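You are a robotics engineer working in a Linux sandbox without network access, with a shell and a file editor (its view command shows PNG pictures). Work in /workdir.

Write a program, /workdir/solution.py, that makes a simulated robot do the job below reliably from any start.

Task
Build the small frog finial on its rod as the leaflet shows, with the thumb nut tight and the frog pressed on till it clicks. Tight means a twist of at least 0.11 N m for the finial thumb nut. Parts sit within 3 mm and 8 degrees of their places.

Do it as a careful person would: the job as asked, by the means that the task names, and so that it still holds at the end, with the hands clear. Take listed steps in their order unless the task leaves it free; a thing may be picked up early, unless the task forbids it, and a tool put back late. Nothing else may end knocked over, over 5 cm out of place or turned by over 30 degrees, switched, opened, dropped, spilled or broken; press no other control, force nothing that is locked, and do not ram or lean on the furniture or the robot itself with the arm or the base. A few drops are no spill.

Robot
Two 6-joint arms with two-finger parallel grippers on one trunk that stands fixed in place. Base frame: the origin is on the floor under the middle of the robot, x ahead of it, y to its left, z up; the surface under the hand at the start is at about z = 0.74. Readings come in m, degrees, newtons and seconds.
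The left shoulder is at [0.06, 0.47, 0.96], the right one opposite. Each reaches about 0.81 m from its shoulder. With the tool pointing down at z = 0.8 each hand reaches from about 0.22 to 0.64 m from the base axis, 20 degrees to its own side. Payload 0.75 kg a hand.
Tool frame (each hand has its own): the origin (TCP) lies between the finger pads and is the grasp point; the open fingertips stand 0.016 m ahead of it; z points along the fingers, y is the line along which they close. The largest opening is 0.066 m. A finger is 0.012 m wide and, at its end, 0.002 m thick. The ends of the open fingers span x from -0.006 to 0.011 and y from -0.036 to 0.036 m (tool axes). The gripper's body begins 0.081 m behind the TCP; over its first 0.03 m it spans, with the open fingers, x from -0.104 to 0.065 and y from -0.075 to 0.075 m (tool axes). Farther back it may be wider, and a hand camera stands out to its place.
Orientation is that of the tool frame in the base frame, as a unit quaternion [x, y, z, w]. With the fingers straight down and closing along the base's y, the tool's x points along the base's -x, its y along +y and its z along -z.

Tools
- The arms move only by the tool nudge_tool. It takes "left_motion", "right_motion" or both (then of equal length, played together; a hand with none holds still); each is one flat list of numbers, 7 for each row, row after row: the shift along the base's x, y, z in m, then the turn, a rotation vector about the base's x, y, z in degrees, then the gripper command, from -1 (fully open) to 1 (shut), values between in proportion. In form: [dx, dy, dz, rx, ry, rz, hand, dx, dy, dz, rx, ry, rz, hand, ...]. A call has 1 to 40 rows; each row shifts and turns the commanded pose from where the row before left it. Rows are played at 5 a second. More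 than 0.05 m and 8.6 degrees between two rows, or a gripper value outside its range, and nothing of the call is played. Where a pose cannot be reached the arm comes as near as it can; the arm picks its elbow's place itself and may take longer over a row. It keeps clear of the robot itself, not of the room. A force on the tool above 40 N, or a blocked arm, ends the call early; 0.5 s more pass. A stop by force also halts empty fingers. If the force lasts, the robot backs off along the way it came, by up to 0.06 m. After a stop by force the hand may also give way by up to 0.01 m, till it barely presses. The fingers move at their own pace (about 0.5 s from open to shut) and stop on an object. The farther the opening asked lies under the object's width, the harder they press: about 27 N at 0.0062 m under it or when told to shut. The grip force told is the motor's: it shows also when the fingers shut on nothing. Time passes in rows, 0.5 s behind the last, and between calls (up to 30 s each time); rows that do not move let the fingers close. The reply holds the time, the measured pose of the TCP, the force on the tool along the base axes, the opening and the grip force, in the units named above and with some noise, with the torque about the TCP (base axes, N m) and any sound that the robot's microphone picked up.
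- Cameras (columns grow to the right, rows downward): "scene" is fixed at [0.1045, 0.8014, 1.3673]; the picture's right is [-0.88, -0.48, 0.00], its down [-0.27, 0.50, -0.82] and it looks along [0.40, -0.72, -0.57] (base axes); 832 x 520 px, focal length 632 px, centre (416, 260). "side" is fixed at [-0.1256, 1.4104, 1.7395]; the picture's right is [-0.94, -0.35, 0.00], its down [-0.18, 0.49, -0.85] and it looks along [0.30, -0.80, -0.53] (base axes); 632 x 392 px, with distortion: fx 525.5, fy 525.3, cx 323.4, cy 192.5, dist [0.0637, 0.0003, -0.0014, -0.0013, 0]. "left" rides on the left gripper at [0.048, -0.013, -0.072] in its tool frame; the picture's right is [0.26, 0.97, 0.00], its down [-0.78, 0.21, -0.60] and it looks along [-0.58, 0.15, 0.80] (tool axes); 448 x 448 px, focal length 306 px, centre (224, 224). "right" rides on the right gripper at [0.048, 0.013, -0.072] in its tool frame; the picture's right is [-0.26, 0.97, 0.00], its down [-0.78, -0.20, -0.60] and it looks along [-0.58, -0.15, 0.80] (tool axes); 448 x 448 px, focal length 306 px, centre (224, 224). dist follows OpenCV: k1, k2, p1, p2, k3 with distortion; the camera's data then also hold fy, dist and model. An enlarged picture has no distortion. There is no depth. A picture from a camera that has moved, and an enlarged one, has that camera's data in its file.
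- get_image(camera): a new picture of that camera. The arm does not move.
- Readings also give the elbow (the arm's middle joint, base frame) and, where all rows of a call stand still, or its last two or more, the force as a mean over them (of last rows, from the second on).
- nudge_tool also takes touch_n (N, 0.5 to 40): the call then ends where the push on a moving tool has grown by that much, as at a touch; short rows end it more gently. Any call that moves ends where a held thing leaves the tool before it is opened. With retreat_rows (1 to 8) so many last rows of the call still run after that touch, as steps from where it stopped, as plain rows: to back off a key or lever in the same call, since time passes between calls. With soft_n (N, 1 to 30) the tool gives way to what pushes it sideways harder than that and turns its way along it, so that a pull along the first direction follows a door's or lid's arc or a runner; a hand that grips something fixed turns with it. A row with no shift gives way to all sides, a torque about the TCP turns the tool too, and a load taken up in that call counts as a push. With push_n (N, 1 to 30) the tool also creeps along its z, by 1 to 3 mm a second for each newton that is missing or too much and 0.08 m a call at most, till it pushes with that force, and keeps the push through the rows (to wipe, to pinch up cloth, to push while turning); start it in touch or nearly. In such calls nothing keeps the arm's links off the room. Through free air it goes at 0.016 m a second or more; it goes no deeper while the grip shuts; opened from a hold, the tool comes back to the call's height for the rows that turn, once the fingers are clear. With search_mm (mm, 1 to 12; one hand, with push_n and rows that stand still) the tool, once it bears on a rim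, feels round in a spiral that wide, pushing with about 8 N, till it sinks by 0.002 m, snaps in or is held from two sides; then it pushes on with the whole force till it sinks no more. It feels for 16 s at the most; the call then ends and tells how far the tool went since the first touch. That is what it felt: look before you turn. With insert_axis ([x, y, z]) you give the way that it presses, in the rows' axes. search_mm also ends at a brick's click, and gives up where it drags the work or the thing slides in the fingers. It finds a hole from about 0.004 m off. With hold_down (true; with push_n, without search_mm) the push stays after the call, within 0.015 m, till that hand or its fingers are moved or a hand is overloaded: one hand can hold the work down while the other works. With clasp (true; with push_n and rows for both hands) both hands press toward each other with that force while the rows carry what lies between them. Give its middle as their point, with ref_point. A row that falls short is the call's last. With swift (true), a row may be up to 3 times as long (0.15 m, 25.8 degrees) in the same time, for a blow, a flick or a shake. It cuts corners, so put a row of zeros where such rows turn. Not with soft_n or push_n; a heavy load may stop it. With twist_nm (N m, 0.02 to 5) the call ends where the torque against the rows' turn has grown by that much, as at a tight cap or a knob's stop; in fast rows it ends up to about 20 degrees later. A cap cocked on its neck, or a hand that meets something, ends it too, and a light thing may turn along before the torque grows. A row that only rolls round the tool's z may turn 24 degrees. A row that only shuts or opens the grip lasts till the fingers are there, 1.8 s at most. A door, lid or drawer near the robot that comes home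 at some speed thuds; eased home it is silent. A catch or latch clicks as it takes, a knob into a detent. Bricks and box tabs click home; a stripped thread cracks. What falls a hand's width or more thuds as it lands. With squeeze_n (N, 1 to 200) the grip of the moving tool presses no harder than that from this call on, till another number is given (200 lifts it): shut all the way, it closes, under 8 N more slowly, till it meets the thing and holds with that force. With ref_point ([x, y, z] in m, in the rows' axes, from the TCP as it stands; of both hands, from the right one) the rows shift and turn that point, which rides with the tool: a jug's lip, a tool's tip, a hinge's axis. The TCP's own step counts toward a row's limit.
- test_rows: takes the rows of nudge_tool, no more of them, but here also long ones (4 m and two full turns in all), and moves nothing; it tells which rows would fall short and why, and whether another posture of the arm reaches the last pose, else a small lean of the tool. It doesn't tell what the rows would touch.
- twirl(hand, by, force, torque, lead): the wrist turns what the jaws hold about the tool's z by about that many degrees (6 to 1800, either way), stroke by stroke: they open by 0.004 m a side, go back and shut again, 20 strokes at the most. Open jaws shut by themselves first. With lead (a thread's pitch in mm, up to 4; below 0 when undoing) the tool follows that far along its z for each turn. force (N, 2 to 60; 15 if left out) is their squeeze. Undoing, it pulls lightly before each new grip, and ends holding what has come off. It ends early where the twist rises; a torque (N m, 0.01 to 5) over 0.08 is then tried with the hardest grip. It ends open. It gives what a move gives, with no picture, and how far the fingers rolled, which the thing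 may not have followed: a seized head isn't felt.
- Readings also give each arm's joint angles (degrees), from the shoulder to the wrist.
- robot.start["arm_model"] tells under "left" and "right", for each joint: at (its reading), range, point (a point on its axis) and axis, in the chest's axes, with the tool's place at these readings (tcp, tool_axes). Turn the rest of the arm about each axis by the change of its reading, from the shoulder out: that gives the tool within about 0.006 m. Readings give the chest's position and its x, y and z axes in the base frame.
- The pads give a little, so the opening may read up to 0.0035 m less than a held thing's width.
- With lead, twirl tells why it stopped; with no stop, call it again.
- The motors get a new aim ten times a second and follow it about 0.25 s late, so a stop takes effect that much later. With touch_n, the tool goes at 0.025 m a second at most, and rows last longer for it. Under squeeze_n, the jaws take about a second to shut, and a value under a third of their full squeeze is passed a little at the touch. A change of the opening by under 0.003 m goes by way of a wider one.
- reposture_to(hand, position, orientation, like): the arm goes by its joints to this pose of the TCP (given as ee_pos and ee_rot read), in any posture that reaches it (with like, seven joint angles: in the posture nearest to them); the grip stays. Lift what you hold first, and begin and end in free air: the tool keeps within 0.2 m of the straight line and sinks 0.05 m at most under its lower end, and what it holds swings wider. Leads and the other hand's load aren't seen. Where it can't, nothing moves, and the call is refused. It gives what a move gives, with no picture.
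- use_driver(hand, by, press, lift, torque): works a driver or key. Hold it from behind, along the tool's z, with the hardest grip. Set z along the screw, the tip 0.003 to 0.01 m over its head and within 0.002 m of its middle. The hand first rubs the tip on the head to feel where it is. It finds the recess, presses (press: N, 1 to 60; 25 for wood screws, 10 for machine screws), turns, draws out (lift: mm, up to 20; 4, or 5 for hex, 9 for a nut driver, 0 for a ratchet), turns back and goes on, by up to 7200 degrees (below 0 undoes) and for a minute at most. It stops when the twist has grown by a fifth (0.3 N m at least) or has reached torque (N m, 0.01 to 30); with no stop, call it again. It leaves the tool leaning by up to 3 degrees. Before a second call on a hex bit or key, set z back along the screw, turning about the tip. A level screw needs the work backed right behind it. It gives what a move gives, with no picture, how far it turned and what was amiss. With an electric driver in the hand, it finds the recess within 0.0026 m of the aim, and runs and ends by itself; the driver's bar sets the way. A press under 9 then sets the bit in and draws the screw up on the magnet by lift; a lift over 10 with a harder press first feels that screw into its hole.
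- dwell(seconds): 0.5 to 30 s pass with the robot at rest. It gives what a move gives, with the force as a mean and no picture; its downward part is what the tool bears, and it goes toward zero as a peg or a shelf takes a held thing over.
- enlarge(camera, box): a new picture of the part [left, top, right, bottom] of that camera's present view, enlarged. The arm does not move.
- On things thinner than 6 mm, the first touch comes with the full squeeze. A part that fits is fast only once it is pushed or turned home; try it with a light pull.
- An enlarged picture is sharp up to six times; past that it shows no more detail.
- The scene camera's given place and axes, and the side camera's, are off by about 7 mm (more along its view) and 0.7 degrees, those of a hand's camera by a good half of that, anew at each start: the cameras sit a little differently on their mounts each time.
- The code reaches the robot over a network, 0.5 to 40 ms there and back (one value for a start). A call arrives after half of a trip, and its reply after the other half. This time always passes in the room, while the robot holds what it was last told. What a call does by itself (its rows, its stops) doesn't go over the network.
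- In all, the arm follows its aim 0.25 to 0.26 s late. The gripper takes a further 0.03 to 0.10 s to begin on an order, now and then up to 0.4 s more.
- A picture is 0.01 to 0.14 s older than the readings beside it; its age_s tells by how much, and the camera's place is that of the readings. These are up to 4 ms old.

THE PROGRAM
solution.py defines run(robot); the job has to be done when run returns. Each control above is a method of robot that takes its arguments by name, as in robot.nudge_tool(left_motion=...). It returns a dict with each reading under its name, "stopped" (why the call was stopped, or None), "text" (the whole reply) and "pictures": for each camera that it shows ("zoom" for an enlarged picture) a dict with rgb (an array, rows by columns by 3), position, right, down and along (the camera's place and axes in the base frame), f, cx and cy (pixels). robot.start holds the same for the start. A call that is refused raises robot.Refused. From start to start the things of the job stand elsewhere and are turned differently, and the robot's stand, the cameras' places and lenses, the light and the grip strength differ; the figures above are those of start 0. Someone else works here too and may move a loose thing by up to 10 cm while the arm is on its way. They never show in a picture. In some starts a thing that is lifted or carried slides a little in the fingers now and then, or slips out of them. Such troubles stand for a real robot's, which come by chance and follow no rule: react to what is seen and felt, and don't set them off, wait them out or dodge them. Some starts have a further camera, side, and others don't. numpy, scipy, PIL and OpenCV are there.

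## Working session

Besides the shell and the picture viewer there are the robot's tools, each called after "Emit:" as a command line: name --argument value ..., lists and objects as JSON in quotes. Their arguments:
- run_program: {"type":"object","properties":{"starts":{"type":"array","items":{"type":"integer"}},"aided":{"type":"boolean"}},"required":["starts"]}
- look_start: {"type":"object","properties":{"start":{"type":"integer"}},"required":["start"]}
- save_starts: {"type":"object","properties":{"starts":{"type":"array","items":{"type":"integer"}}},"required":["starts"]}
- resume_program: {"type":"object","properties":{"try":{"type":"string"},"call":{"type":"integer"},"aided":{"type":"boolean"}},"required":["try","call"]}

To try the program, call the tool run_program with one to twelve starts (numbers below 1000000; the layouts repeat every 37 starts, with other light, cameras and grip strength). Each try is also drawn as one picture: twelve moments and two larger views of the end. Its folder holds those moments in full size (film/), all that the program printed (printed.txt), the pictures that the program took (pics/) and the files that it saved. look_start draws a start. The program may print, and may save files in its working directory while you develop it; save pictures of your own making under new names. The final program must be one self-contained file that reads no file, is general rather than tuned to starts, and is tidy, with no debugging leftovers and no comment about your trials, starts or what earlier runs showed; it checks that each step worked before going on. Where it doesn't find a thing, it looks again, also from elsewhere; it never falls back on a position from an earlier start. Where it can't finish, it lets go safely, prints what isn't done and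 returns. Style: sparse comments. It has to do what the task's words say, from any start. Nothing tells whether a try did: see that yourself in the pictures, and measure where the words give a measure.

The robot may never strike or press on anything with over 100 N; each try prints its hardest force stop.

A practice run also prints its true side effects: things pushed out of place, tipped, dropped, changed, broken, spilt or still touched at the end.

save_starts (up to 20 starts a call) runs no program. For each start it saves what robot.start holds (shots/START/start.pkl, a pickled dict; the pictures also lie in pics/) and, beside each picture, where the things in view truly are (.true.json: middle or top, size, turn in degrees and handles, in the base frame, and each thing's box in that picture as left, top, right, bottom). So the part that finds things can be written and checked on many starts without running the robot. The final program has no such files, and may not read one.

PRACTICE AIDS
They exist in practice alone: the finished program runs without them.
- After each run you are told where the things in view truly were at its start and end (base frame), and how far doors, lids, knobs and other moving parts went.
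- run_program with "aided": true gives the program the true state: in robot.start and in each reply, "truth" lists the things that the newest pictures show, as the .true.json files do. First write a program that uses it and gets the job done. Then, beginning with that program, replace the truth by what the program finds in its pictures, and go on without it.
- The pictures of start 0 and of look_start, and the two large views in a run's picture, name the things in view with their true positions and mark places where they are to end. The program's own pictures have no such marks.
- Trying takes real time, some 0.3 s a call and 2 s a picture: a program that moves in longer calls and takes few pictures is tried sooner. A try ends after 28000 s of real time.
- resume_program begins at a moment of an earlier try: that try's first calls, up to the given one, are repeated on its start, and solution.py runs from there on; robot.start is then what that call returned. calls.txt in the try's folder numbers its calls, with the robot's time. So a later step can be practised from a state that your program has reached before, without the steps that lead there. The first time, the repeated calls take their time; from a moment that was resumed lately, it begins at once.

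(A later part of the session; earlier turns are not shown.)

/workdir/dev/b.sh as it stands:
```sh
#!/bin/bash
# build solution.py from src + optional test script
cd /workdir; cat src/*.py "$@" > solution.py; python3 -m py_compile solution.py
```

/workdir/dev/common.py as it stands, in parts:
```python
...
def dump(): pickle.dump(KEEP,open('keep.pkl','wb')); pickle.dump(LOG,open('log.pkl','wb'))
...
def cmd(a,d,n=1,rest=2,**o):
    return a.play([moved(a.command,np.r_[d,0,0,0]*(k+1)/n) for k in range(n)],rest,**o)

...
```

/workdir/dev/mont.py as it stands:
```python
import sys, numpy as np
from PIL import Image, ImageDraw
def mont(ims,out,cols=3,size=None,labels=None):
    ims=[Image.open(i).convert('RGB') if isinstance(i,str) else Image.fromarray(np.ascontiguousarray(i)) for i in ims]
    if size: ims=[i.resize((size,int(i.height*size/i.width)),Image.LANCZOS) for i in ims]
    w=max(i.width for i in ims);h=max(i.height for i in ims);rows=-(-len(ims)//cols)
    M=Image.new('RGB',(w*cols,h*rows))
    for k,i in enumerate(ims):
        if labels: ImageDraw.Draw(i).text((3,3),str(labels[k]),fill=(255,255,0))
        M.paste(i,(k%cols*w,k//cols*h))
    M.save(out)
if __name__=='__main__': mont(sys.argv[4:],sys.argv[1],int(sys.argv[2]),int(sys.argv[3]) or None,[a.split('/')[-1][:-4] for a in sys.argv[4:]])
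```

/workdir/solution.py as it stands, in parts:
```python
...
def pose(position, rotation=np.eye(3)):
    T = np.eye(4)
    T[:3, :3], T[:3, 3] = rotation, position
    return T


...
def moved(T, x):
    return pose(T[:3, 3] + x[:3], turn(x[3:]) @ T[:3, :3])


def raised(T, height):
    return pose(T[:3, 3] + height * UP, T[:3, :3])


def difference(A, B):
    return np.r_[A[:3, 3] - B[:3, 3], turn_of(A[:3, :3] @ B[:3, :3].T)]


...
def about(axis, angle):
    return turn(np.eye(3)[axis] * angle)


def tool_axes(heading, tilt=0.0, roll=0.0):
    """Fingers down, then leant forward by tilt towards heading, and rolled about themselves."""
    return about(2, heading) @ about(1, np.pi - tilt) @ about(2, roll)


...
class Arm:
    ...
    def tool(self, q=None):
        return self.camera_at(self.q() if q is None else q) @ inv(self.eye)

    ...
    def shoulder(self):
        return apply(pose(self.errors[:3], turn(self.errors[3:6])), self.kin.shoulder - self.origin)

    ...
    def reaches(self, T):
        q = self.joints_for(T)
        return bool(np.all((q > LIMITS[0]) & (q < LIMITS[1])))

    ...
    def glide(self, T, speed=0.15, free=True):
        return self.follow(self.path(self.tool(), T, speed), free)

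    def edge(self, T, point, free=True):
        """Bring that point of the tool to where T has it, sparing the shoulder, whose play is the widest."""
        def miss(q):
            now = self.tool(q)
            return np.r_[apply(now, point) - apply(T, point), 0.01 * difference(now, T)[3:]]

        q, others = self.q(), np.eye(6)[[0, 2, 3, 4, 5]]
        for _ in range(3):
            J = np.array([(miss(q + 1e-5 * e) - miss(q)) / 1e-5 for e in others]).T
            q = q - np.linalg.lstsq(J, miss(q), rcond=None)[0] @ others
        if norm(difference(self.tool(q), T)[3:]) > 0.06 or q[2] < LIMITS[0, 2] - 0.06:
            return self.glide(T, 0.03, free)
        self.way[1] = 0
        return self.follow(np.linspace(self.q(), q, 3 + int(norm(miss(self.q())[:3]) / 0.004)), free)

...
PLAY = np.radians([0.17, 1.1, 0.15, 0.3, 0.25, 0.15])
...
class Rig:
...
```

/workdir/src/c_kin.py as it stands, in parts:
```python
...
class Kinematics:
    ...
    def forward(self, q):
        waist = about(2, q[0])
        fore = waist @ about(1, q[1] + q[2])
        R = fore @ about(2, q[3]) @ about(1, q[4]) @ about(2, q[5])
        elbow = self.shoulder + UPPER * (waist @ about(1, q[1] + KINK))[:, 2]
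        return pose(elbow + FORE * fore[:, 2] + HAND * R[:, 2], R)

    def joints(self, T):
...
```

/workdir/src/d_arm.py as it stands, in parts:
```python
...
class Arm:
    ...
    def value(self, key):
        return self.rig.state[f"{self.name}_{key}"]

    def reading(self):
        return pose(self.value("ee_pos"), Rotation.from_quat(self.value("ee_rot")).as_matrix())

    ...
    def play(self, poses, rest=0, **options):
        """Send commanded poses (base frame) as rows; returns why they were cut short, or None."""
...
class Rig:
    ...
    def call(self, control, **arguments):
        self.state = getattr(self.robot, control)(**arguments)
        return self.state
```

Emit:
run_program --starts '[2,5,11]' --aided true

```text
start 2: the program ran to its end; ended at 59 s after 32 calls; force stops 0; side effects: none; picture: runs/023_start2/film.png
truly, at the start (base frame, m): weighted finial foot middle [0.408, -0.09, 0.841], turned 176.0 degrees; plinth disc middle [0.469, -0.284, 0.755], turned -108.0 degrees; waisted spool middle [0.656, 0.126, 0.764], turned -136.0 degrees; bead ring middle [0.525, 0.238, 0.754], turned -98.0 degrees; flared cup middle [0.531, -0.041, 0.757], turned -100.0 degrees; finial ball middle [0.614, -0.051, 0.774], turned -145.0 degrees; neck collar middle [0.463, -0.2, 0.756], turned -87.0 degrees; lily pad middle [0.402, 0.066, 0.753], turned 13.0 degrees; finial thumb nut middle [0.527, -0.21, 0.754], turned 78.0 degrees; little frog middle [0.566, -0.318, 0.768], turned 125.0 degrees; finial project board middle [0.515, -0.032, 0.744], turned -90.0 degrees
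truly, at the end (base frame, m): weighted finial foot middle [0.408, -0.09, 0.841], turned 176.0 degrees; plinth disc middle [0.469, -0.284, 0.755], turned -108.0 degrees; waisted spool middle [0.656, 0.126, 0.764], turned -136.0 degrees; bead ring middle [0.525, 0.238, 0.754], turned -98.0 degrees; flared cup middle [0.531, -0.041, 0.757], turned -100.0 degrees; finial ball middle [0.614, -0.051, 0.774], turned -145.0 degrees; neck collar middle [0.463, -0.2, 0.756], turned -87.0 degrees; lily pad middle [0.402, 0.066, 0.753], turned 13.0 degrees; finial thumb nut middle [0.527, -0.21, 0.754], turned 78.0 degrees; little frog middle [0.566, -0.318, 0.768], turned 125.0 degrees
left 0.45 glide [-1.8  0.2 -4.9] near [ 1.4 -1.1  3. ] edges[-0.4 -0.5 -1.3][-0.2  1.7 -1.2][-0.9  0.3 -1.1][-0.2 -0.7  0.4][-0.6  0.   0.2] down [ 0.6 -1.   3. ]
no 0.56
no 0.62
no 0.66
left 0.35 glide [-1.  -1.1  2.7] near [1.2 1.7 1.2] edges[-0.2 -1.1  0.6][ 0.9  1.  -0.1][-1.1 -0.1 -0.2][-0.8  0.1 -0.1][ 0.3 -1.1 -0.3] down [ 1.6 -0.9  0.2]
right 0.45 glide [ -0.6  -3.9 -14.1] near [1.9 1.9 2.1] edges[0.7 1.4 1.9][0.5 0.8 0.5][-2.  -2.3 -1.5][0.9 0.1 2.4][ 0.  -0.1 -0.2] down [-0.5  1.5 -1.5]
no 0.56
no 0.62
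no 0.66
right 0.35 glide [-0.3  1.6  0.7] near [-0.7 -0.8  0.9] edges[1.7 0.5 1.7][-1.3  0.2 -1.3][-2.1  1.  -1.3][-1.8 -0.7 -0.9][-0.1 -1.7 -0.1] down [ 0.2 -0.2 -0.3]

start 5: the program ran to its end; ended at 60 s after 32 calls; force stops 0; side effects: none; picture: runs/023_start5/film.png
truly, at the start (base frame, m): weighted finial foot middle [0.428, 0.024, 0.841], turned -75.0 degrees; plinth disc middle [0.343, -0.165, 0.755], turned -116.0 degrees; waisted spool middle [0.3, 0.278, 0.764], turned 32.0 degrees; bead ring middle [0.58, 0.232, 0.754], turned 16.0 degrees; flared cup middle [0.513, 0.166, 0.757], turned -123.0 degrees; finial ball middle [0.467, 0.358, 0.774], turned 52.0 degrees; neck collar middle [0.498, -0.275, 0.756], turned -8.0 degrees; lily pad middle [0.487, 0.261, 0.753], turned 129.0 degrees; finial thumb nut middle [0.535, 0.35, 0.754], turned 2.0 degrees; little frog middle [0.553, 0.065, 0.768], turned -123.0 degrees; finial project board middle [0.463, 0.04, 0.744], turned -89.0 degrees
truly, at the end (base frame, m): weighted finial foot middle [0.428, 0.024, 0.841], turned -75.0 degrees; plinth disc middle [0.343, -0.165, 0.755], turned -116.0 degrees; waisted spool middle [0.3, 0.278, 0.764], turned 32.0 degrees; bead ring middle [0.58, 0.232, 0.754], turned 16.0 degrees; flared cup middle [0.513, 0.166, 0.757], turned -123.0 degrees; finial ball middle [0.467, 0.358, 0.774], turned 52.0 degrees; neck collar middle [0.498, -0.275, 0.756], turned -8.0 degrees; lily pad middle [0.487, 0.261, 0.753], turned 129.0 degrees; finial thumb nut middle [0.535, 0.35, 0.754], turned 2.0 degrees; little frog middle [0.553, 0.065, 0.768], turned -123.0 degrees
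left 0.45 glide [ -4.9  -2.  -14. ] near [ 1.1 -3.2  3.4] edges[ 0.9  2.2 -2.8][-3.5 -0.3 -1. ][ 2.3  0.9 -0.1][-1.5 -0.4  0.5][-0.1  0.2 -0.1] down [3.3 0.  4. ]
no 0.56
no 0.62
no 0.66
left 0.35 glide [2.6 0.9 3.5] near [0.1 0.3 1. ] edges[1.  0.5 1.2][-0.6  0.1 -1.2][-2.8  1.1 -0.8][-0.5 -0.8 -0.1][ 0.1 -1.3 -0.2] down [ 0.8  0.6 -0.6]
right 0.45 glide [ -4.2   1.8 -11.9] near [-0.1  2.   2.5] edges[ 2.3 -2.3  0.1][-2.5  1.8 -0.5][ 1.3 -1.1 -0.6][-1.4 -0.5 -0.3][ 0.2 -0.4  0.1] down [ 0.3  1.8 -0.9]
no 0.56
no 0.62
no 0.66
right 0.35 glide [-0.6 -1.2  3.8] near [-0.3  0.5 -1. ] edges[-0.7 -0.9  0.4][-0.   1.   0.3][ 0.   1.4 -0. ][ 0.2 -1.  -0.3][ 0.1 -1.3  0.2] down [-1.1  0.1 -0.2]

start 11: the program ran to its end; ended at 61 s after 32 calls; force stops 0; side effects: none; picture: runs/023_start11/film.png
truly, at the start (base frame, m): weighted finial foot middle [0.502, -0.006, 0.841], turned 150.0 degrees; plinth disc middle [0.516, -0.252, 0.755], turned 85.0 degrees; waisted spool middle [0.269, 0.158, 0.764], turned -25.0 degrees; bead ring middle [0.385, 0.0, 0.754], turned -2.0 degrees; flared cup middle [0.326, -0.13, 0.757], turned -128.0 degrees; finial ball middle [0.439, 0.213, 0.774], turned 166.0 degrees; neck collar middle [0.307, -0.239, 0.756], turned 6.0 degrees; lily pad middle [0.314, 0.036, 0.753], turned 166.0 degrees; finial thumb nut middle [0.299, 0.292, 0.754], turned 95.0 degrees; little frog middle [0.315, -0.054, 0.768], turned 42.0 degrees; finial project board middle [0.417, 0.007, 0.744], turned -90.0 degrees
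truly, at the end (base frame, m): weighted finial foot middle [0.502, -0.006, 0.841], turned 150.0 degrees; plinth disc middle [0.516, -0.252, 0.755], turned 85.0 degrees; waisted spool middle [0.269, 0.158, 0.764], turned -25.0 degrees; bead ring middle [0.385, 0.0, 0.754], turned -2.0 degrees; flared cup middle [0.326, -0.13, 0.757], turned -128.0 degrees; finial ball middle [0.439, 0.213, 0.774], turned 166.0 degrees; neck collar middle [0.307, -0.239, 0.756], turned 6.0 degrees; lily pad middle [0.314, 0.036, 0.753], turned 166.0 degrees; finial thumb nut middle [0.299, 0.292, 0.754], turned 95.0 degrees; little frog middle [0.315, -0.054, 0.768], turned 42.0 degrees
left 0.45 glide [ -3.9   1.  -11.9] near [ 0.1 -3.7  2.3] edges[ 1.8  1.2 -0.6][-1.8  0.2 -0.4][ 1.   0.1 -0.1][-1.9  0.3  0.1][0.2 0.4 0.3] down [ 3.   0.5 -0.3]
no 0.56
no 0.62
no 0.66
left 0.35 glide [ 0.8 -0.2  3.6] near [0.6 1.4 0.2] edges[ 0.3 -1.3  0.3][-0.5  1.1 -0.2][-0.2 -1.4 -0. ][-0.2  1.4 -0. ][ 0.3 -1.5 -0.5] down [ 0.2 -1.1 -0.8]
right 0.45 glide [-4.6 -0.3 -6.2] near [1.5 1.8 1.7] edges[-1.5  0.9 -1.1][-0.2 -1.7 -0.9][-1.4  0.5 -0.5][0.3 0.9 1.3][0.1 0.  0.1] down [1.5 0.1 1.7]
no 0.56
no 0.62
no 0.66
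right 0.35 glide [-0.6 -3.1  4.7] near [-0.5  0.2 -0.3] edges[ 0.8 -0.8  1.5][0.3 1.1 0.4][ 0.6 -0.4  0.1][-1.4  0.4 -1. ][-0.1 -1.4  0.1] down [-3.  -1.1 -2.2]
```

```bash
cd /workdir; cat > tmp/lg.py <<'E'
exec(open('dev/ld.py').read())
for f in sorted(glob.glob(f'runs/{sys.argv[1]}*/log.pkl'))[:2]:
    L=pickle.load(open(f,'rb')); prev=None
    for n,way,qc,q,ja,rows,g in L[2:17]:
        ja=np.delete(ja,2); 
        if prev: print(n[0],rows,'dcmd',np.degrees(qc-prev[0])[:5],'dq',(ja-prev[1])[:5],'lag',(np.degrees(qc)-ja)[:5])
        prev=qc,ja
E
python3 tmp/lg.py 023
```

```text
l 1 dcmd [ 0.72 -2.51  1.16 -0.84 -2.52] dq [-0.2 -0.2  0.3  0.7 -2.1] lag [-92.08  -1.67   0.26  -0.13  -0.54]
l 4 dcmd [ 0.14  1.1   1.59  1.   -1.06] dq [-0.2  0.   1.7 -0.9 -1.4] lag [-91.73  -0.57   0.15   1.76  -0.21]
l 2 dcmd [-0.41 -0.   -0.42 -1.05  0.75] dq [0.  0.  0.  0.9 0.6] lag [-92.14  -0.57  -0.27  -0.19  -0.06]
l 2 dcmd [-0.05  0.   -0.08  1.04 -0.81] dq [ 0.   0.   0.  -0.6 -0.6] lag [-92.19  -0.57  -0.35   1.45  -0.28]
l 2 dcmd [ 0.01  0.   -0.02 -0.84  0.7 ] dq [0.1 0.  0.  0.4 0.7] lag [-92.28  -0.57  -0.37   0.2   -0.28]
l 4 dcmd [ 0.41  1.55  2.54  0.78 -3.6 ] dq [-0.2  0.5  2.2 -0.6 -3.6] lag [-91.67   0.48  -0.03   1.58  -0.28]
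l 16 dcmd [ 45.84 -11.88  34.72  -0.6  -22.85] dq [-45.8 -12.4  34.6   0.7 -22.2] lag [-0.04  1.    0.09  0.28 -0.93]
l 4 dcmd [-0.44  2.    1.24  0.87 -2.78] dq [ 0.   1.9  1.3 -0.6 -3.1] lag [-0.48  1.09  0.03  1.76 -0.6 ]
l 3 dcmd [-0.03 -1.1   1.47 -1.02 -2.58] dq [ 0.   0.   1.3  0.9 -2.4] lag [-0.51 -0.01  0.2  -0.16 -0.78]
l 2 dcmd [-0.05  0.    0.07  1.18 -0.04] dq [ 0.1  0.   0.2 -0.9 -0.1] lag [-0.66 -0.01  0.07  1.91 -0.72]
l 2 dcmd [ 0.02  0.   -0.35 -1.04 -0.05] dq [ 0.   0.   0.   0.8 -0.1] lag [-0.64 -0.01 -0.28  0.07 -0.67]
l 2 dcmd [ 0.37  0.   -0.    1.03 -0.05] dq [-0.1  0.   0.  -0.9  0. ] lag [-0.17 -0.01 -0.28  2.01 -0.72]
l 4 dcmd [-0.38  3.72 -0.23 -1.03 -0.9 ] dq [ 0.2  2.6  0.   0.4 -1.4] lag [-0.74  1.11 -0.51  0.58 -0.22]
l 11 dcmd [  0.34 -30.13 -10.    -0.    38.43] dq [ -0.4 -28.  -10.5   0.4  38.8] lag [-0.   -1.02 -0.01  0.18 -0.59]
l 2 dcmd [ 0.62  0.09  1.9  -0.89 -2.69] dq [-0.4  0.1  1.1  0.5 -2. ] lag [-92.01   0.45   0.7    0.34  -1.19]
l 4 dcmd [-0.45 -1.1   1.73  0.78 -1.5 ] dq [ 0.2  0.   1.9 -0.2 -1.8] lag [-92.66  -0.65   0.53   1.33  -0.88]
l 2 dcmd [ 0.41 -0.   -0.55  0.02  0.81] dq [-0.2  0.   0.  -0.1  0.4] lag [-92.04  -0.65  -0.02   1.44  -0.47]
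l 2 dcmd [-0.43 -0.   -0.23 -0.11 -0.62] dq [ 0.2  0.   0.  -0.1 -0.1] lag [-92.67  -0.65  -0.25   1.44  -0.99]
l 2 dcmd [ 0.51 -0.   -0.21 -0.86  0.  ] dq [-0.2  0.  -0.2  0.6 -0.2] lag [-91.96  -0.65  -0.26  -0.02  -0.79]
l 4 dcmd [-0.45  1.77  2.25  1.04 -2.19] dq [ 0.2  0.3  1.9 -0.6 -2.4] lag [-92.61   0.82   0.09   1.62  -0.58]
l 16 dcmd [ 46.18 -11.88  34.72  -0.6  -22.85] dq [-46.  -12.2  35.1   0.6 -22.6] lag [-0.44  1.15 -0.29  0.42 -0.82]
l 3 dcmd [-0.42  2.2   0.76  1.14 -2.5 ] dq [-0.1  2.1  0.6 -0.8 -2.5] lag [-0.76  1.24 -0.13  2.37 -0.82]
l 3 dcmd [-0.08 -1.1   1.7  -1.02 -2.83] dq [ 0.1  0.   1.5  0.8 -2.5] lag [-0.94  0.14  0.07  0.55 -1.15]
l 2 dcmd [-0.01  0.    0.14  1.03 -0.32] dq [ 0.1  0.   0.2 -1.  -0.6] lag [-1.06  0.14  0.01  2.58 -0.88]
l 2 dcmd [ 0.44 -0.   -0.03 -1.18  0.82] dq [-0.2  0.   0.   1.   0.5] lag [-0.42  0.14 -0.02  0.4  -0.56]
l 2 dcmd [-0.52  0.   -0.35  1.03 -0.73] dq [ 0.2  0.   0.  -0.7 -0.1] lag [-1.14  0.14 -0.37  2.13 -1.18]
l 4 dcmd [ 0.52  3.61 -0.09 -1.03 -1.27] dq [-0.2  2.4  0.1  0.8 -1.9] lag [-0.42  1.36 -0.56  0.29 -0.56]
l 11 dcmd [ -0.34 -30.13 -10.     0.6   38.43] dq [  0.  -27.8 -11.   -0.6  38.6] lag [-0.76 -0.98  0.44  1.49 -0.72]
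```

```bash
cd /workdir; cat > tmp/t9.py <<'E'
VAR=[([.1,1.1,.15,.08,.1,.1],[0,2,3,4,5]),([.1,1.1,.15,.08,.1,.1],[0,2,4,5]),([.05,1.1,.08,.04,.05,.1],[0,2,3,4,5]),([.0,1.1,.0,.0,.0,.1],[0,2,3,4,5]),([.1,1.1,.15,.08,.1,.1],[2,3,4,5])]
def run(robot):
    global OTH
    rig=Rig(robot); rng=np.random.default_rng(0); R=[[] for v in VAR]
    for a in rig.arms.values():
        a.origin=np.zeros(3); p=a.shoulder()+[.27,0,.1]; a.glide(pose(p,tool_axes(0)))
    for a in rig.arms.values():
      for r,tilt,z in ((.48,0,.97),(.6,.25,.97),(.65,.5,.97),(.35,0,.87)):
        h=-a.side*(.8 if r>.4 else 0); P=a.shoulder()*[1,1,0]+about(2,h)@[r,0,z]; T=pose(P,tool_axes(h,tilt))
        if not a.reaches(T): print('no',r); continue
        for i,(pl,OTH) in enumerate(VAR):
          PLAY[:]=np.radians(pl)
          for rep in range(2):
            T1=moved(T,np.r_[rng.normal(0,.002,3),0,0,0]); e=lambda T: difference(a.tool(),T)[:3]*1e3
            a.glide(raised(T,.012),.1); out=[e(raised(T,.012))]
            for k in range(5): a.edge(T1,np.zeros(3)); out.append(e(T1))
            R[i].append(out)
      p=a.shoulder()+[.27,0,.1]; a.glide(pose(p,tool_axes(0)))
    for r in map(np.array,R):
        l=norm(r[...,:2],axis=2); print('lat',np.sqrt((l**2).mean(0)),'z',np.sqrt((r[...,2]**2).mean(0)),'ok by',[int(x) for x in np.maximum.accumulate((l<.6)&(abs(r[...,2])<1),1).sum(0)],len(r))
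    dump()
E
dev/b.sh dev/common.py tmp/t9.py; sed -i 's/np.eye(6)\[\[0, 2, 3, 4, 5\]\]/np.eye(6)[OTH]/' solution.py
```

```text
(no output)
```

Emit:
run_program --starts '[2,5]' --aided true

```text
start 2: the program ran to its end; ended at 630 s after 484 calls; force stops 0; side effects: none; picture: runs/024_start2/film.png
truly, at the start (base frame, m): weighted finial foot middle [0.408, -0.09, 0.841], turned 176.0 degrees; plinth disc middle [0.469, -0.284, 0.755], turned -108.0 degrees; waisted spool middle [0.656, 0.126, 0.764], turned -136.0 degrees; bead ring middle [0.525, 0.238, 0.754], turned -98.0 degrees; flared cup middle [0.531, -0.041, 0.757], turned -100.0 degrees; finial ball middle [0.614, -0.051, 0.774], turned -145.0 degrees; neck collar middle [0.463, -0.2, 0.756], turned -87.0 degrees; lily pad middle [0.402, 0.066, 0.753], turned 13.0 degrees; finial thumb nut middle [0.527, -0.21, 0.754], turned 78.0 degrees; little frog middle [0.566, -0.318, 0.768], turned 125.0 degrees; finial project board middle [0.515, -0.032, 0.744], turned -90.0 degrees
truly, at the end (base frame, m): weighted finial foot middle [0.408, -0.09, 0.841], turned 176.0 degrees; plinth disc middle [0.469, -0.284, 0.755], turned -108.0 degrees; waisted spool middle [0.656, 0.126, 0.764], turned -136.0 degrees; bead ring middle [0.525, 0.238, 0.754], turned -98.0 degrees; flared cup middle [0.531, -0.041, 0.757], turned -100.0 degrees; finial ball middle [0.614, -0.051, 0.774], turned -145.0 degrees; neck collar middle [0.463, -0.2, 0.756], turned -87.0 degrees; lily pad middle [0.402, 0.066, 0.753], turned 13.0 degrees; finial thumb nut middle [0.527, -0.21, 0.754], turned 78.0 degrees; little frog middle [0.566, -0.318, 0.768], turned 125.0 degrees
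lat [2.34 1.53 0.9  1.   0.71 0.68] z [6.21 4.81 3.88 3.12 2.53 3.7 ] ok by [2, 2, 6, 6, 8, 10] 16
lat [0.95 1.81 0.88 0.88 0.75 0.76] z [2.39 5.14 3.85 3.51 2.44 2.61] ok by [2, 2, 4, 5, 8, 9] 16
lat [2.03 2.12 0.94 1.27 0.89 1.  ] z [4.83 5.15 3.68 3.27 2.52 1.64] ok by [0, 0, 1, 2, 2, 3] 16
lat [1.5  2.42 0.96 1.28 0.91 1.07] z [3.25 5.   3.05 1.95 1.31 2.17] ok by [2, 3, 4, 4, 6, 7] 16
lat [1.31 1.67 0.84 1.11 0.92 1.03] z [4.99 5.36 2.85 2.15 1.59 1.76] ok by [1, 1, 3, 4, 6, 7] 16

start 5: the program ran to its end; ended at 623 s after 484 calls; force stops 0; side effects: none; picture: runs/024_start5/film.png
truly, at the start (base frame, m): weighted finial foot middle [0.428, 0.024, 0.841], turned -75.0 degrees; plinth disc middle [0.343, -0.165, 0.755], turned -116.0 degrees; waisted spool middle [0.3, 0.278, 0.764], turned 32.0 degrees; bead ring middle [0.58, 0.232, 0.754], turned 16.0 degrees; flared cup middle [0.513, 0.166, 0.757], turned -123.0 degrees; finial ball middle [0.467, 0.358, 0.774], turned 52.0 degrees; neck collar middle [0.498, -0.275, 0.756], turned -8.0 degrees; lily pad middle [0.487, 0.261, 0.753], turned 129.0 degrees; finial thumb nut middle [0.535, 0.35, 0.754], turned 2.0 degrees; little frog middle [0.553, 0.065, 0.768], turned -123.0 degrees; finial project board middle [0.463, 0.04, 0.744], turned -89.0 degrees
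truly, at the end (base frame, m): weighted finial foot middle [0.428, 0.024, 0.841], turned -75.0 degrees; plinth disc middle [0.343, -0.165, 0.755], turned -116.0 degrees; waisted spool middle [0.3, 0.278, 0.764], turned 32.0 degrees; bead ring middle [0.58, 0.232, 0.754], turned 16.0 degrees; flared cup middle [0.513, 0.166, 0.757], turned -123.0 degrees; finial ball middle [0.467, 0.358, 0.774], turned 52.0 degrees; neck collar middle [0.498, -0.275, 0.756], turned -8.0 degrees; lily pad middle [0.487, 0.261, 0.753], turned 129.0 degrees; finial thumb nut middle [0.535, 0.35, 0.754], turned 2.0 degrees; little frog middle [0.553, 0.065, 0.768], turned -123.0 degrees
lat [2.79 1.56 1.17 0.95 0.97 0.82] z [6.98 3.66 2.14 2.35 1.95 2.07] ok by [1, 2, 3, 6, 7, 8] 16
lat [1.19 1.78 0.88 1.03 1.   0.68] z [3.65 5.56 3.12 1.7  1.4  1.78] ok by [1, 2, 4, 5, 7, 10] 16
lat [1.49 2.26 0.88 1.   1.14 0.88] z [2.94 5.1  2.73 2.27 1.31 2.18] ok by [0, 0, 1, 3, 4, 9] 16
lat [1.46 2.63 0.88 1.06 1.25 1.06] z [3.03 5.58 2.52 2.17 1.62 1.23] ok by [0, 0, 1, 5, 5, 7] 16
lat [1.23 1.63 1.17 0.85 0.71 0.85] z [3.33 3.38 2.21 1.76 1.29 1.25] ok by [1, 2, 5, 7, 10, 13] 16
```

```bash
cd /workdir; ls runs | tail -5; cat > tmp/lg.py <<'E'
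exec(open('dev/ld.py').read())
f=sorted(glob.glob(f'runs/{sys.argv[1]}*/log.pkl'))[0]
L=pickle.load(open(f,'rb')); prev=None; a,b=map(int,sys.argv[2:4])
for n,way,qc,q,ja,rows,g in L[a:b]:
    ja=np.delete(ja,2)*[-1,1,1,-1,1,1]; i=[1,2,4]
    if prev: print(n[0],rows,way[i],'q',ja[i],'dcmd',np.degrees(qc-prev[0])[i],'dq',(ja-prev[1])[i],'lag',(np.degrees(qc)-ja)[i],'inv-read',(np.degrees(q)-ja)[i])
    prev=qc,ja
E
python3 tmp/lg.py 024 62 88; echo; python3 tmp/lg.py 024 122 142
```

```text
023_start11
023_start2
023_start5
024_start2
024_start5
l 4 [ 0.  1. -1.] q [45.7 38.9 82.7] dcmd [-1.1   1.91 -1.12] dq [ 0.1  3.1 -2.1] lag [-1.47 -0.81  0.21] inv-read [-0.1   0.17 -0.08]
l 4 [ 0. -1.  1.] q [45.5 35.2 85.7] dcmd [ 0.   -2.18  1.79] dq [-0.2 -3.7  3. ] lag [-1.27  0.71 -1.  ] inv-read [-0.23  0.22 -0.09]
l 5 [ 0.  1. -1.] q [45.7 38.7 82.6] dcmd [-0.    2.72 -2.14] dq [ 0.2  3.5 -3.1] lag [-1.47 -0.07 -0.04] inv-read [-0.   -0.14  0.18]
l 4 [ 0. -1.  1.] q [45.5 37.7 84. ] dcmd [ 0.   -1.86  1.79] dq [-0.2 -1.   1.4] lag [-1.27 -0.93  0.35] inv-read [-0.05  0.03  0.  ]
l 2 [ 0. -1.  1.] q [45.4 35.9 85.3] dcmd [-0.   -0.24 -0.04] dq [-0.1 -1.8  1.3] lag [-1.17  0.63 -0.99] inv-read [-0.05 -0.    0.02]
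l 1 [-1.  1. -1.] q [45.5 35.9 84.3] dcmd [-1.63  0.89 -1.15] dq [ 0.1  0.  -1. ] lag [-2.9   1.52 -1.14] inv-read [-0.14  0.07  0.01]
l 4 [ 0.  1. -1.] q [45.4 38.4 82.9] dcmd [ 1.1   1.58 -0.86] dq [-0.1  2.5 -1.4] lag [-1.7  0.6 -0.6] inv-read [ 0.06 -0.16  0.18]
l 3 [ 0. -1.  1.] q [45.4 37.7 83.4] dcmd [-0.   -1.19  0.74] dq [ 0.  -0.7  0.5] lag [-1.7   0.11 -0.36] inv-read [-0.11  0.1   0.03]
l 2 [ 0. -1. -1.] q [45.3 36.7 83.9] dcmd [-0.   -0.12 -0.29] dq [-0.1 -1.   0.5] lag [-1.6   0.99 -1.15] inv-read [-0.17  0.21 -0.04]
l 3 [ 0.  1. -1.] q [45.4 39.  82.3] dcmd [ 0.    1.39 -0.78] dq [ 0.1  2.3 -1.6] lag [-1.7   0.07 -0.33] inv-read [-0.21  0.24 -0.11]
l 3 [ 0. -1.  1.] q [45.2 36.3 84.4] dcmd [-0.   -1.67  1.19] dq [-0.2 -2.7  2.1] lag [-1.5   1.11 -1.24] inv-read [-0.23  0.27 -0.14]
l 1 [-1. -1.  1.] q [45.2 36.2 84.5] dcmd [-1.25 -0.08  0.12] dq [ 0.  -0.1  0.1] lag [-2.75  1.12 -1.22] inv-read [-0.21  0.23 -0.13]
l 4 [ 0.  1. -1.] q [45.1 39.6 82.2] dcmd [ 1.1   1.92 -1.2 ] dq [-0.1  3.4 -2.3] lag [-1.55 -0.35 -0.12] inv-read [-0.19  0.29 -0.23]
l 4 [ 0. -1.  1.] q [45.  37.6 84. ] dcmd [-0.   -1.98  1.46] dq [-0.1 -2.   1.8] lag [-1.45 -0.33 -0.46] inv-read [ 0.01 -0.23  0.29]
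l 2 [ 0.  1. -1.] q [45. 38. 83.] dcmd [-0.    0.94 -1.09] dq [ 0.   0.4 -1. ] lag [-1.45  0.21 -0.55] inv-read [-0.14  0.06 -0.07]
l 2 [0. 1. 1.] q [45.  38.6 82.9] dcmd [-0.    0.26  0.41] dq [ 0.   0.6 -0.1] lag [-1.45 -0.13 -0.04] inv-read [-0.11  0.06  0.  ]
l 2 [ 0. -1.  1.] q [44.9 37.3 84. ] dcmd [-0.   -0.72  0.3 ] dq [-0.1 -1.3  1.1] lag [-1.35  0.45 -0.84] inv-read [ 0.02 -0.27  0.13]
l 1 [-1. -1.  1.] q [44.8 36.  84.4] dcmd [-1.21 -0.54  0.24] dq [-0.1 -1.3  0.4] lag [-2.46  1.2  -0.99] inv-read [-0.11  0.09  0.04]
l 5 [ 0.  1. -1.] q [44.9 38.4 81.9] dcmd [ 1.1   2.79 -3.08] dq [ 0.1  2.4 -2.5] lag [-1.46  1.6  -1.57] inv-read [-0.   -0.03  0.06]
l 2 [ 0. -1. -1.] q [45.  39.4 80.8] dcmd [-0.   -0.49 -0.06] dq [ 0.1  1.  -1.1] lag [-1.56  0.1  -0.54] inv-read [-0.21  0.2  -0.08]
l 3 [ 0. -1.  1.] q [44.8 37.4 82.4] dcmd [ 0.   -1.22  1.2 ] dq [-0.2 -2.   1.6] lag [-1.36  0.89 -0.93] inv-read [-0.23  0.42 -0.19]
l 3 [ 0.  1. -1.] q [44.9 39.4 80.8] dcmd [ 0.    1.31 -1.06] dq [ 0.1  2.  -1.6] lag [-1.46  0.2  -0.4 ] inv-read [ 0.02 -0.07  0.07]
l 3 [ 0. -1.  1.] q [44.8 37.8 82.2] dcmd [-0.   -1.49  1.26] dq [-0.1 -1.6  1.4] lag [-1.36  0.3  -0.53] inv-read [-0.15  0.18  0.03]
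l 1 [ 1. -1.  1.] q [44.7 36.9 84.1] dcmd [ 1.26 -1.42  2.09] dq [-0.1 -0.9  1.9] lag [-0.   -0.22 -0.34] inv-read [-0.2   0.28 -0.18]
l 4 [ 0.  1. -1.] q [44.9 38.1 82.5] dcmd [-1.1   2.26 -2.13] dq [ 0.2  1.2 -1.6] lag [-1.3   0.84 -0.87] inv-read [-0.13  0.08  0.07]

l 2 [ 0.  1. -1.] q [45.8 38.9 66.6] dcmd [-1.1   0.29 -0.54] dq [ 0.  -0.6  0.2] lag [-1.26  0.95 -0.99] inv-read [-0.16  0.29 -0.12]
l 3 [ 0.  1. -1.] q [45.9 40.7 65.1] dcmd [ 0.    0.89 -0.72] dq [ 0.1  1.8 -1.5] lag [-1.36  0.04 -0.21] inv-read [-0.16  0.11 -0.08]
l 3 [ 0. -1.  1.] q [45.8 39.9 66. ] dcmd [-0.   -1.27  1.15] dq [-0.1 -0.8  0.9] lag [-1.26 -0.43  0.04] inv-read [-0.12  0.13 -0.02]
l 2 [ 0. -1. -1.] q [45.8 39.4 66.3] dcmd [-0.   -0.04 -0.34] dq [ 0.  -0.5  0.3] lag [-1.26  0.04 -0.6 ] inv-read [-0.18  0.22 -0.14]
l 2 [ 0.  1. -1.] q [45.8 40.  65.8] dcmd [ 0.    0.8  -0.44] dq [ 0.   0.6 -0.5] lag [-1.26  0.24 -0.54] inv-read [-0.12  0.17 -0.05]
l 1 [-1. -1.  1.] q [45.7 38.4 67.5] dcmd [-1.43 -1.47  1.45] dq [-0.1 -1.6  1.7] lag [-2.59  0.36 -0.79] inv-read [-0.18  0.16 -0.13]
l 5 [ 0.  1. -1.] q [45.8 41.  65.3] dcmd [ 1.1   2.59 -1.77] dq [ 0.1  2.6 -2.2] lag [-1.59  0.35 -0.36] inv-read [-0.24  0.3  -0.09]
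l 2 [ 0. -1.  1.] q [45.7 40.8 66.2] dcmd [ 0.   -0.84  0.86] dq [-0.1 -0.2  0.9] lag [-1.49 -0.28 -0.4 ] inv-read [-0.18  0.31 -0.11]
l 2 [ 0. -1. -1.] q [45.7 40.2 66.2] dcmd [ 0.   -0.28 -0.48] dq [ 0.  -0.6  0. ] lag [-1.49  0.03 -0.87] inv-read [-0.17  0.17 -0.03]
l 2 [ 0.  1. -1.] q [45.7 40.9 65.7] dcmd [-0.    0.73 -0.34] dq [ 0.   0.7 -0.5] lag [-1.49  0.06 -0.71] inv-read [-0.15  0.11 -0.05]
l 2 [ 0. -1.  1.] q [45.7 39.8 66.3] dcmd [-0.   -0.54  0.42] dq [ 0.  -1.1  0.6] lag [-1.49  0.63 -0.9 ] inv-read [-0.08  0.01  0.11]
l 1 [-1. -1.  1.] q [45.4 38.7 67. ] dcmd [-1.36 -0.81  0.59] dq [-0.3 -1.1  0.7] lag [-2.55  0.91 -1.01] inv-read [-0.15  0.23 -0.05]
l 5 [ 0.  1. -1.] q [45.4 42.6 63.9] dcmd [ 1.1   2.59 -2.19] dq [ 0.   3.9 -3.1] lag [-1.45 -0.4  -0.1 ] inv-read [-0.06  0.    0.09]
l 4 [ 0. -1.  1.] q [45.2 39.7 66.1] dcmd [-0.   -1.86  1.34] dq [-0.2 -2.9  2.2] lag [-1.25  0.64 -0.96] inv-read [-0.   -0.09  0.11]
l 4 [ 0.  1. -1.] q [45.4 43.1 63.5] dcmd [-0.    2.03 -1.56] dq [ 0.2  3.4 -2.6] lag [-1.45 -0.73  0.08] inv-read [-0.07 -0.01  0.01]
l 4 [ 0. -1.  1.] q [45.2 40.6 65.8] dcmd [ 0.   -2.34  1.81] dq [-0.2 -2.5  2.3] lag [-1.25 -0.57 -0.41] inv-read [-0.19  0.3  -0.21]
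l 3 [ 0.  1. -1.] q [45.3 40.7 64.9] dcmd [-0.    1.14 -1.31] dq [ 0.1  0.1 -0.9] lag [-1.35  0.47 -0.82] inv-read [-0.32  0.41 -0.24]
l 1 [ 1. -1.  1.] q [45.2 39.3 66.6] dcmd [ 1.48 -2.42  2.54] dq [-0.1 -1.4  1.7] lag [ 0.22 -0.55  0.02] inv-read [-0.24  0.36 -0.24]
l 5 [ 0.  1. -1.] q [45.4 41.3 66.1] dcmd [-1.1   2.12 -0.73] dq [ 0.2  2.  -0.5] lag [-1.08 -0.43 -0.21] inv-read [ 0.02 -0.12  0.1 ]
```

```bash
cd /workdir; cat > tmp/t9.py <<'E'
def run(robot):
    rig=Rig(robot)
    for a in rig.arms.values():
        a.origin=np.zeros(3); p=a.shoulder()+[.27,0,.1]; a.glide(pose(p,tool_axes(0)))
    a=rig.arms['left']
    def sh(tag): print(tag,rig.state['time'],np.delete(a.value('joint angles'),2)[[1,2,4]],'cmd',np.degrees(a.kin.joints(a.command))[[1,2,4]],difference(a.reading(),a.command)[:3]*1e3)
    h=-.8; P=a.shoulder()*[1,1,0]+about(2,h)@[.6,0,.97]; T=pose(P,tool_axes(h,.25))
    a.glide(T); sh('glide')
    for k in range(6): a.play([],1); sh('zero')
    for k in range(6): rig.call('dwell',seconds=.5); sh('dwell')
    for k in range(3): a.play([],10); sh('zero10')
    for k in range(6): cmd(a,[0,0,-.0002],1,0); sh('tiny')
    for k in range(6): cmd(a,about(2,h)@[-.0003,0,0],1,0); sh('tinyr')
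    for k in range(5):
        cmd(a,[0,0,-.002],1,0); sh('2mm')
        rig.call('dwell',seconds=.5); sh('   dwell')
        rig.call('dwell',seconds=1.5); sh('   dwell')
E
dev/b.sh dev/common.py tmp/t9.py
```

```text
(no output)
```

Emit:
run_program --starts '[2]' --aided true

```text
start 2: the program ran to its end; ended at 58 s after 45 calls; force stops 0; side effects: none; picture: runs/025_start2/film.png
truly, at the start (base frame, m): weighted finial foot middle [0.408, -0.09, 0.841], turned 176.0 degrees; plinth disc middle [0.469, -0.284, 0.755], turned -108.0 degrees; waisted spool middle [0.656, 0.126, 0.764], turned -136.0 degrees; bead ring middle [0.525, 0.238, 0.754], turned -98.0 degrees; flared cup middle [0.531, -0.041, 0.757], turned -100.0 degrees; finial ball middle [0.614, -0.051, 0.774], turned -145.0 degrees; neck collar middle [0.463, -0.2, 0.756], turned -87.0 degrees; lily pad middle [0.402, 0.066, 0.753], turned 13.0 degrees; finial thumb nut middle [0.527, -0.21, 0.754], turned 78.0 degrees; little frog middle [0.566, -0.318, 0.768], turned 125.0 degrees; finial project board middle [0.515, -0.032, 0.744], turned -90.0 degrees
truly, at the end (base frame, m): weighted finial foot middle [0.408, -0.09, 0.841], turned 176.0 degrees; plinth disc middle [0.469, -0.284, 0.755], turned -108.0 degrees; waisted spool middle [0.656, 0.126, 0.764], turned -136.0 degrees; bead ring middle [0.525, 0.238, 0.754], turned -98.0 degrees; flared cup middle [0.531, -0.041, 0.757], turned -100.0 degrees; finial ball middle [0.614, -0.051, 0.774], turned -145.0 degrees; lily pad middle [0.402, 0.066, 0.753], turned 13.0 degrees; finial thumb nut middle [0.527, -0.21, 0.754], turned 78.0 degrees; little frog middle [0.566, -0.318, 0.768], turned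 125.0 degrees; finial project board middle [0.515, -0.032, 0.744], turned -90.0 degrees; finial leaflet middle [0.819, -0.035, 0.873], turned -92.0 degrees
  40.65 80.59] [-0.49  2.78  0.47]
dwell 20.1 [44.5 40.9 81. ] cmd [44.7  40.65 80.59] [-0.49  2.68  0.47]
dwell 21.1 [44.6 40.9 81. ] cmd [44.7  40.65 80.59] [-0.39  2.88  0.17]
dwell 22.1 [44.6 40.9 81. ] cmd [44.7  40.65 80.59] [-0.39  2.78  0.07]
dwell 23.1 [44.6 40.8 81. ] cmd [44.7  40.65 80.59] [-0.39  2.68  0.07]
zero10 25.6 [44.6 40.8 81. ] cmd [44.7  40.65 80.59] [-0.49  2.58 -0.13]
zero10 28.1 [44.7 40.8 81. ] cmd [44.7  40.65 80.59] [-0.49  2.48 -0.33]
zero10 30.6 [44.7 40.7 81. ] cmd [44.7  40.65 80.59] [-0.79  2.08 -0.33]
tiny 31.4 [44.7 40.7 81. ] cmd [44.69 40.7  80.55] [-0.79  1.98 -0.23]
tiny 32.1 [44.7 40.7 81.1] cmd [44.69 40.75 80.5 ] [-0.79  1.98 -0.13]
tiny 32.8 [44.7 40.7 81.1] cmd [44.68 40.8  80.46] [-0.79  1.98 -0.03]
tiny 33.5 [44.7 40.7 81.1] cmd [44.67 40.85 80.42] [-0.79  1.98  0.17]
tiny 34.2 [44.8 40.6 81.1] cmd [44.67 40.9  80.37] [-0.69  1.78  0.47]
tiny 35.0 [44.8 40.6 81.1] cmd [44.66 40.95 80.33] [-0.59  1.68  0.67]
tinyr 35.7 [44.9 40.5 81.1] cmd [44.55 41.16 80.23] [-0.38  1.36  0.67]
tinyr 36.4 [44.9 40.5 81.1] cmd [44.44 41.37 80.14] [-0.17  1.25  0.47]
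tinyr 37.1 [44.9 41.3 80.8] cmd [44.33 41.57 80.04] [-0.86  1.83 -4.13]
tinyr 37.8 [44.9 41.3 80.8] cmd [44.22 41.78 79.95] [-0.65  1.72 -4.33]
tinyr 38.5 [44.9 41.3 80.7] cmd [44.11 41.98 79.86] [-0.54  1.5  -4.53]
tinyr 39.3 [44.9 41.3 80.7] cmd [44.   42.18 79.77] [-0.34  1.39 -4.53]
2mm 40.0 [45.  41.9 80.4] cmd [43.95 42.65 79.34] [-0.24  1.59 -5.93]
   dwell 41.0 [44.9 42.  80.4] cmd [43.95 42.65 79.34] [-0.34  1.69 -6.13]
   dwell 43.0 [44.9 42.  80.3] cmd [43.95 42.65 79.34] [-0.54  1.79 -6.63]
2mm 43.7 [44.9 42.1 80.1] cmd [43.91 43.1  78.93] [-0.04  1.29 -4.63]
   dwell 44.7 [44.9 42.1 80. ] cmd [43.91 43.1  78.93] [-0.14  1.29 -4.93]
   dwell 46.7 [44.9 42.2 80. ] cmd [43.91 43.1  78.93] [-0.34  1.09 -5.33]
2mm 47.5 [45.  42.5 79.6] cmd [43.88 43.55 78.52] [-0.04  0.89 -5.23]
   dwell 48.5 [45.  42.6 79.6] cmd [43.88 43.55 78.52] [-0.14  0.99 -5.43]
   dwell 50.5 [44.9 42.7 79.6] cmd [43.88 43.55 78.52] [-0.14  1.09 -5.73]
2mm 51.2 [45.  43.4 79. ] cmd [43.85 43.98 78.11] [-0.54  1.79 -8.53]
   dwell 52.2 [45.  43.5 79. ] cmd [43.85 43.98 78.11] [-0.64  1.89 -8.83]
   dwell 54.2 [45.  43.5 79. ] cmd [43.85 43.98 78.11] [-0.64  1.99 -9.03]
2mm 54.9 [45.  43.6 78.7] cmd [43.82 44.41 77.71] [-0.24  1.59 -7.43]
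   dwell 55.9 [45.  43.7 78.7] cmd [43.82 44.41 77.71] [-0.34  1.59 -7.63]
   dwell 57.9 [44.9 43.8 78.7] cmd [43.82 44.41 77.71] [-0.44  1.69 -7.93]
```

```bash
cd /workdir; head -22 runs/025_start2/printed.txt
```

```text
glide 12.6 [44.3 41.5 80.8] cmd [44.7  40.65 80.59] [-0.59  4.08 -0.03]
zero 13.4 [44.3 41.4 80.8] cmd [44.7  40.65 80.59] [-0.59  3.88  0.07]
zero 14.1 [44.3 41.4 80.8] cmd [44.7  40.65 80.59] [-0.59  3.78  0.17]
zero 14.9 [44.3 41.3 80.8] cmd [44.7  40.65 80.59] [-0.49  3.68  0.27]
zero 15.6 [44.4 41.1 80.9] cmd [44.7  40.65 80.59] [-0.49  3.18  0.27]
zero 16.3 [44.5 41.1 80.9] cmd [44.7  40.65 80.59] [-0.49  3.08  0.27]
zero 17.1 [44.5 41.  80.9] cmd [44.7  40.65 80.59] [-0.49  2.98  0.37]
dwell 18.1 [44.5 41.  80.9] cmd [44.7  40.65 80.59] [-0.49  2.88  0.37]
dwell 19.1 [44.5 41.  81. ] cmd [44.7  40.65 80.59] [-0.49  2.78  0.47]
dwell 20.1 [44.5 40.9 81. ] cmd [44.7  40.65 80.59] [-0.49  2.68  0.47]
dwell 21.1 [44.6 40.9 81. ] cmd [44.7  40.65 80.59] [-0.39  2.88  0.17]
dwell 22.1 [44.6 40.9 81. ] cmd [44.7  40.65 80.59] [-0.39  2.78  0.07]
dwell 23.1 [44.6 40.8 81. ] cmd [44.7  40.65 80.59] [-0.39  2.68  0.07]
zero10 25.6 [44.6 40.8 81. ] cmd [44.7  40.65 80.59] [-0.49  2.58 -0.13]
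zero10 28.1 [44.7 40.8 81. ] cmd [44.7  40.65 80.59] [-0.49  2.48 -0.33]
zero10 30.6 [44.7 40.7 81. ] cmd [44.7  40.65 80.59] [-0.79  2.08 -0.33]
tiny 31.4 [44.7 40.7 81. ] cmd [44.69 40.7  80.55] [-0.79  1.98 -0.23]
tiny 32.1 [44.7 40.7 81.1] cmd [44.69 40.75 80.5 ] [-0.79  1.98 -0.13]
tiny 32.8 [44.7 40.7 81.1] cmd [44.68 40.8  80.46] [-0.79  1.98 -0.03]
tiny 33.5 [44.7 40.7 81.1] cmd [44.67 40.85 80.42] [-0.79  1.98  0.17]
tiny 34.2 [44.8 40.6 81.1] cmd [44.67 40.9  80.37] [-0.69  1.78  0.47]
tiny 35.0 [44.8 40.6 81.1] cmd [44.66 40.95 80.33] [-0.59  1.68  0.67]
```

```bash
cd /workdir; cat > tmp/t9.py <<'E'
def run(robot):
    rig=Rig(robot); rng=np.random.default_rng(0); log=[]
    for a in rig.arms.values():
        a.origin=np.zeros(3); p=a.shoulder()+[.27,0,.1]; a.glide(pose(p,tool_axes(0)))
    a=rig.arms['left']
    for r,tilt in ((.6,.25),(.48,0)):
        h=-.8; P=a.shoulder()*[1,1,0]+about(2,h)@[r,0,.97]; T=pose(P,tool_axes(h,tilt))
        a.glide(T); q0=a.kin.joints(a.command)
        seq=[(0,2,-1.5),(0,0,0)]*5+[(0,e,0) for e in np.r_[0:10,10:-1:-1]*.3]+[(0,0,e) for e in np.r_[0:10,10:-1:-1]*.3]+[(0,*rng.normal(0,1,2)) for k in range(20)]
        for d in seq:
            q=q0.copy(); q[[1,2,4]]+=np.radians(d); a.play([a.kin.forward(q)],2)
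            qm=a.q(); J=np.array([difference(a.kin.forward(qm+e),a.kin.forward(qm))/1e-5 for e in np.eye(6)*1e-5])
            tau=J@np.r_[a.value('wrist_force'),a.value('wrist_torque')]
            log.append(np.r_[d,(np.delete(a.value('joint angles'),2)-np.degrees(q0))[[1,2,4]],tau[[1,2,4]]])
    pickle.dump(np.array(log),open('log.pkl','wb'))
E
dev/b.sh dev/common.py tmp/t9.py
```

```text
(no output)
```

Emit:
run_program --starts '[2]' --aided true

```text
start 2: the program ran to its end; ended at 177 s after 148 calls; force stops 0; side effects: none; picture: runs/026_start2/film.png
truly, at the start (base frame, m): weighted finial foot middle [0.408, -0.09, 0.841], turned 176.0 degrees; plinth disc middle [0.469, -0.284, 0.755], turned -108.0 degrees; waisted spool middle [0.656, 0.126, 0.764], turned -136.0 degrees; bead ring middle [0.525, 0.238, 0.754], turned -98.0 degrees; flared cup middle [0.531, -0.041, 0.757], turned -100.0 degrees; finial ball middle [0.614, -0.051, 0.774], turned -145.0 degrees; neck collar middle [0.463, -0.2, 0.756], turned -87.0 degrees; lily pad middle [0.402, 0.066, 0.753], turned 13.0 degrees; finial thumb nut middle [0.527, -0.21, 0.754], turned 78.0 degrees; little frog middle [0.566, -0.318, 0.768], turned 125.0 degrees; finial project board middle [0.515, -0.032, 0.744], turned -90.0 degrees
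truly, at the end (base frame, m): weighted finial foot middle [0.408, -0.09, 0.841], turned 176.0 degrees; plinth disc middle [0.469, -0.284, 0.755], turned -108.0 degrees; waisted spool middle [0.656, 0.126, 0.764], turned -136.0 degrees; bead ring middle [0.525, 0.238, 0.754], turned -98.0 degrees; flared cup middle [0.531, -0.041, 0.757], turned -100.0 degrees; finial ball middle [0.614, -0.051, 0.774], turned -145.0 degrees; lily pad middle [0.402, 0.066, 0.753], turned 13.0 degrees; finial thumb nut middle [0.527, -0.21, 0.754], turned 78.0 degrees; little frog middle [0.566, -0.318, 0.768], turned 125.0 degrees; finial project board middle [0.515, -0.032, 0.744], turned -90.0 degrees
```

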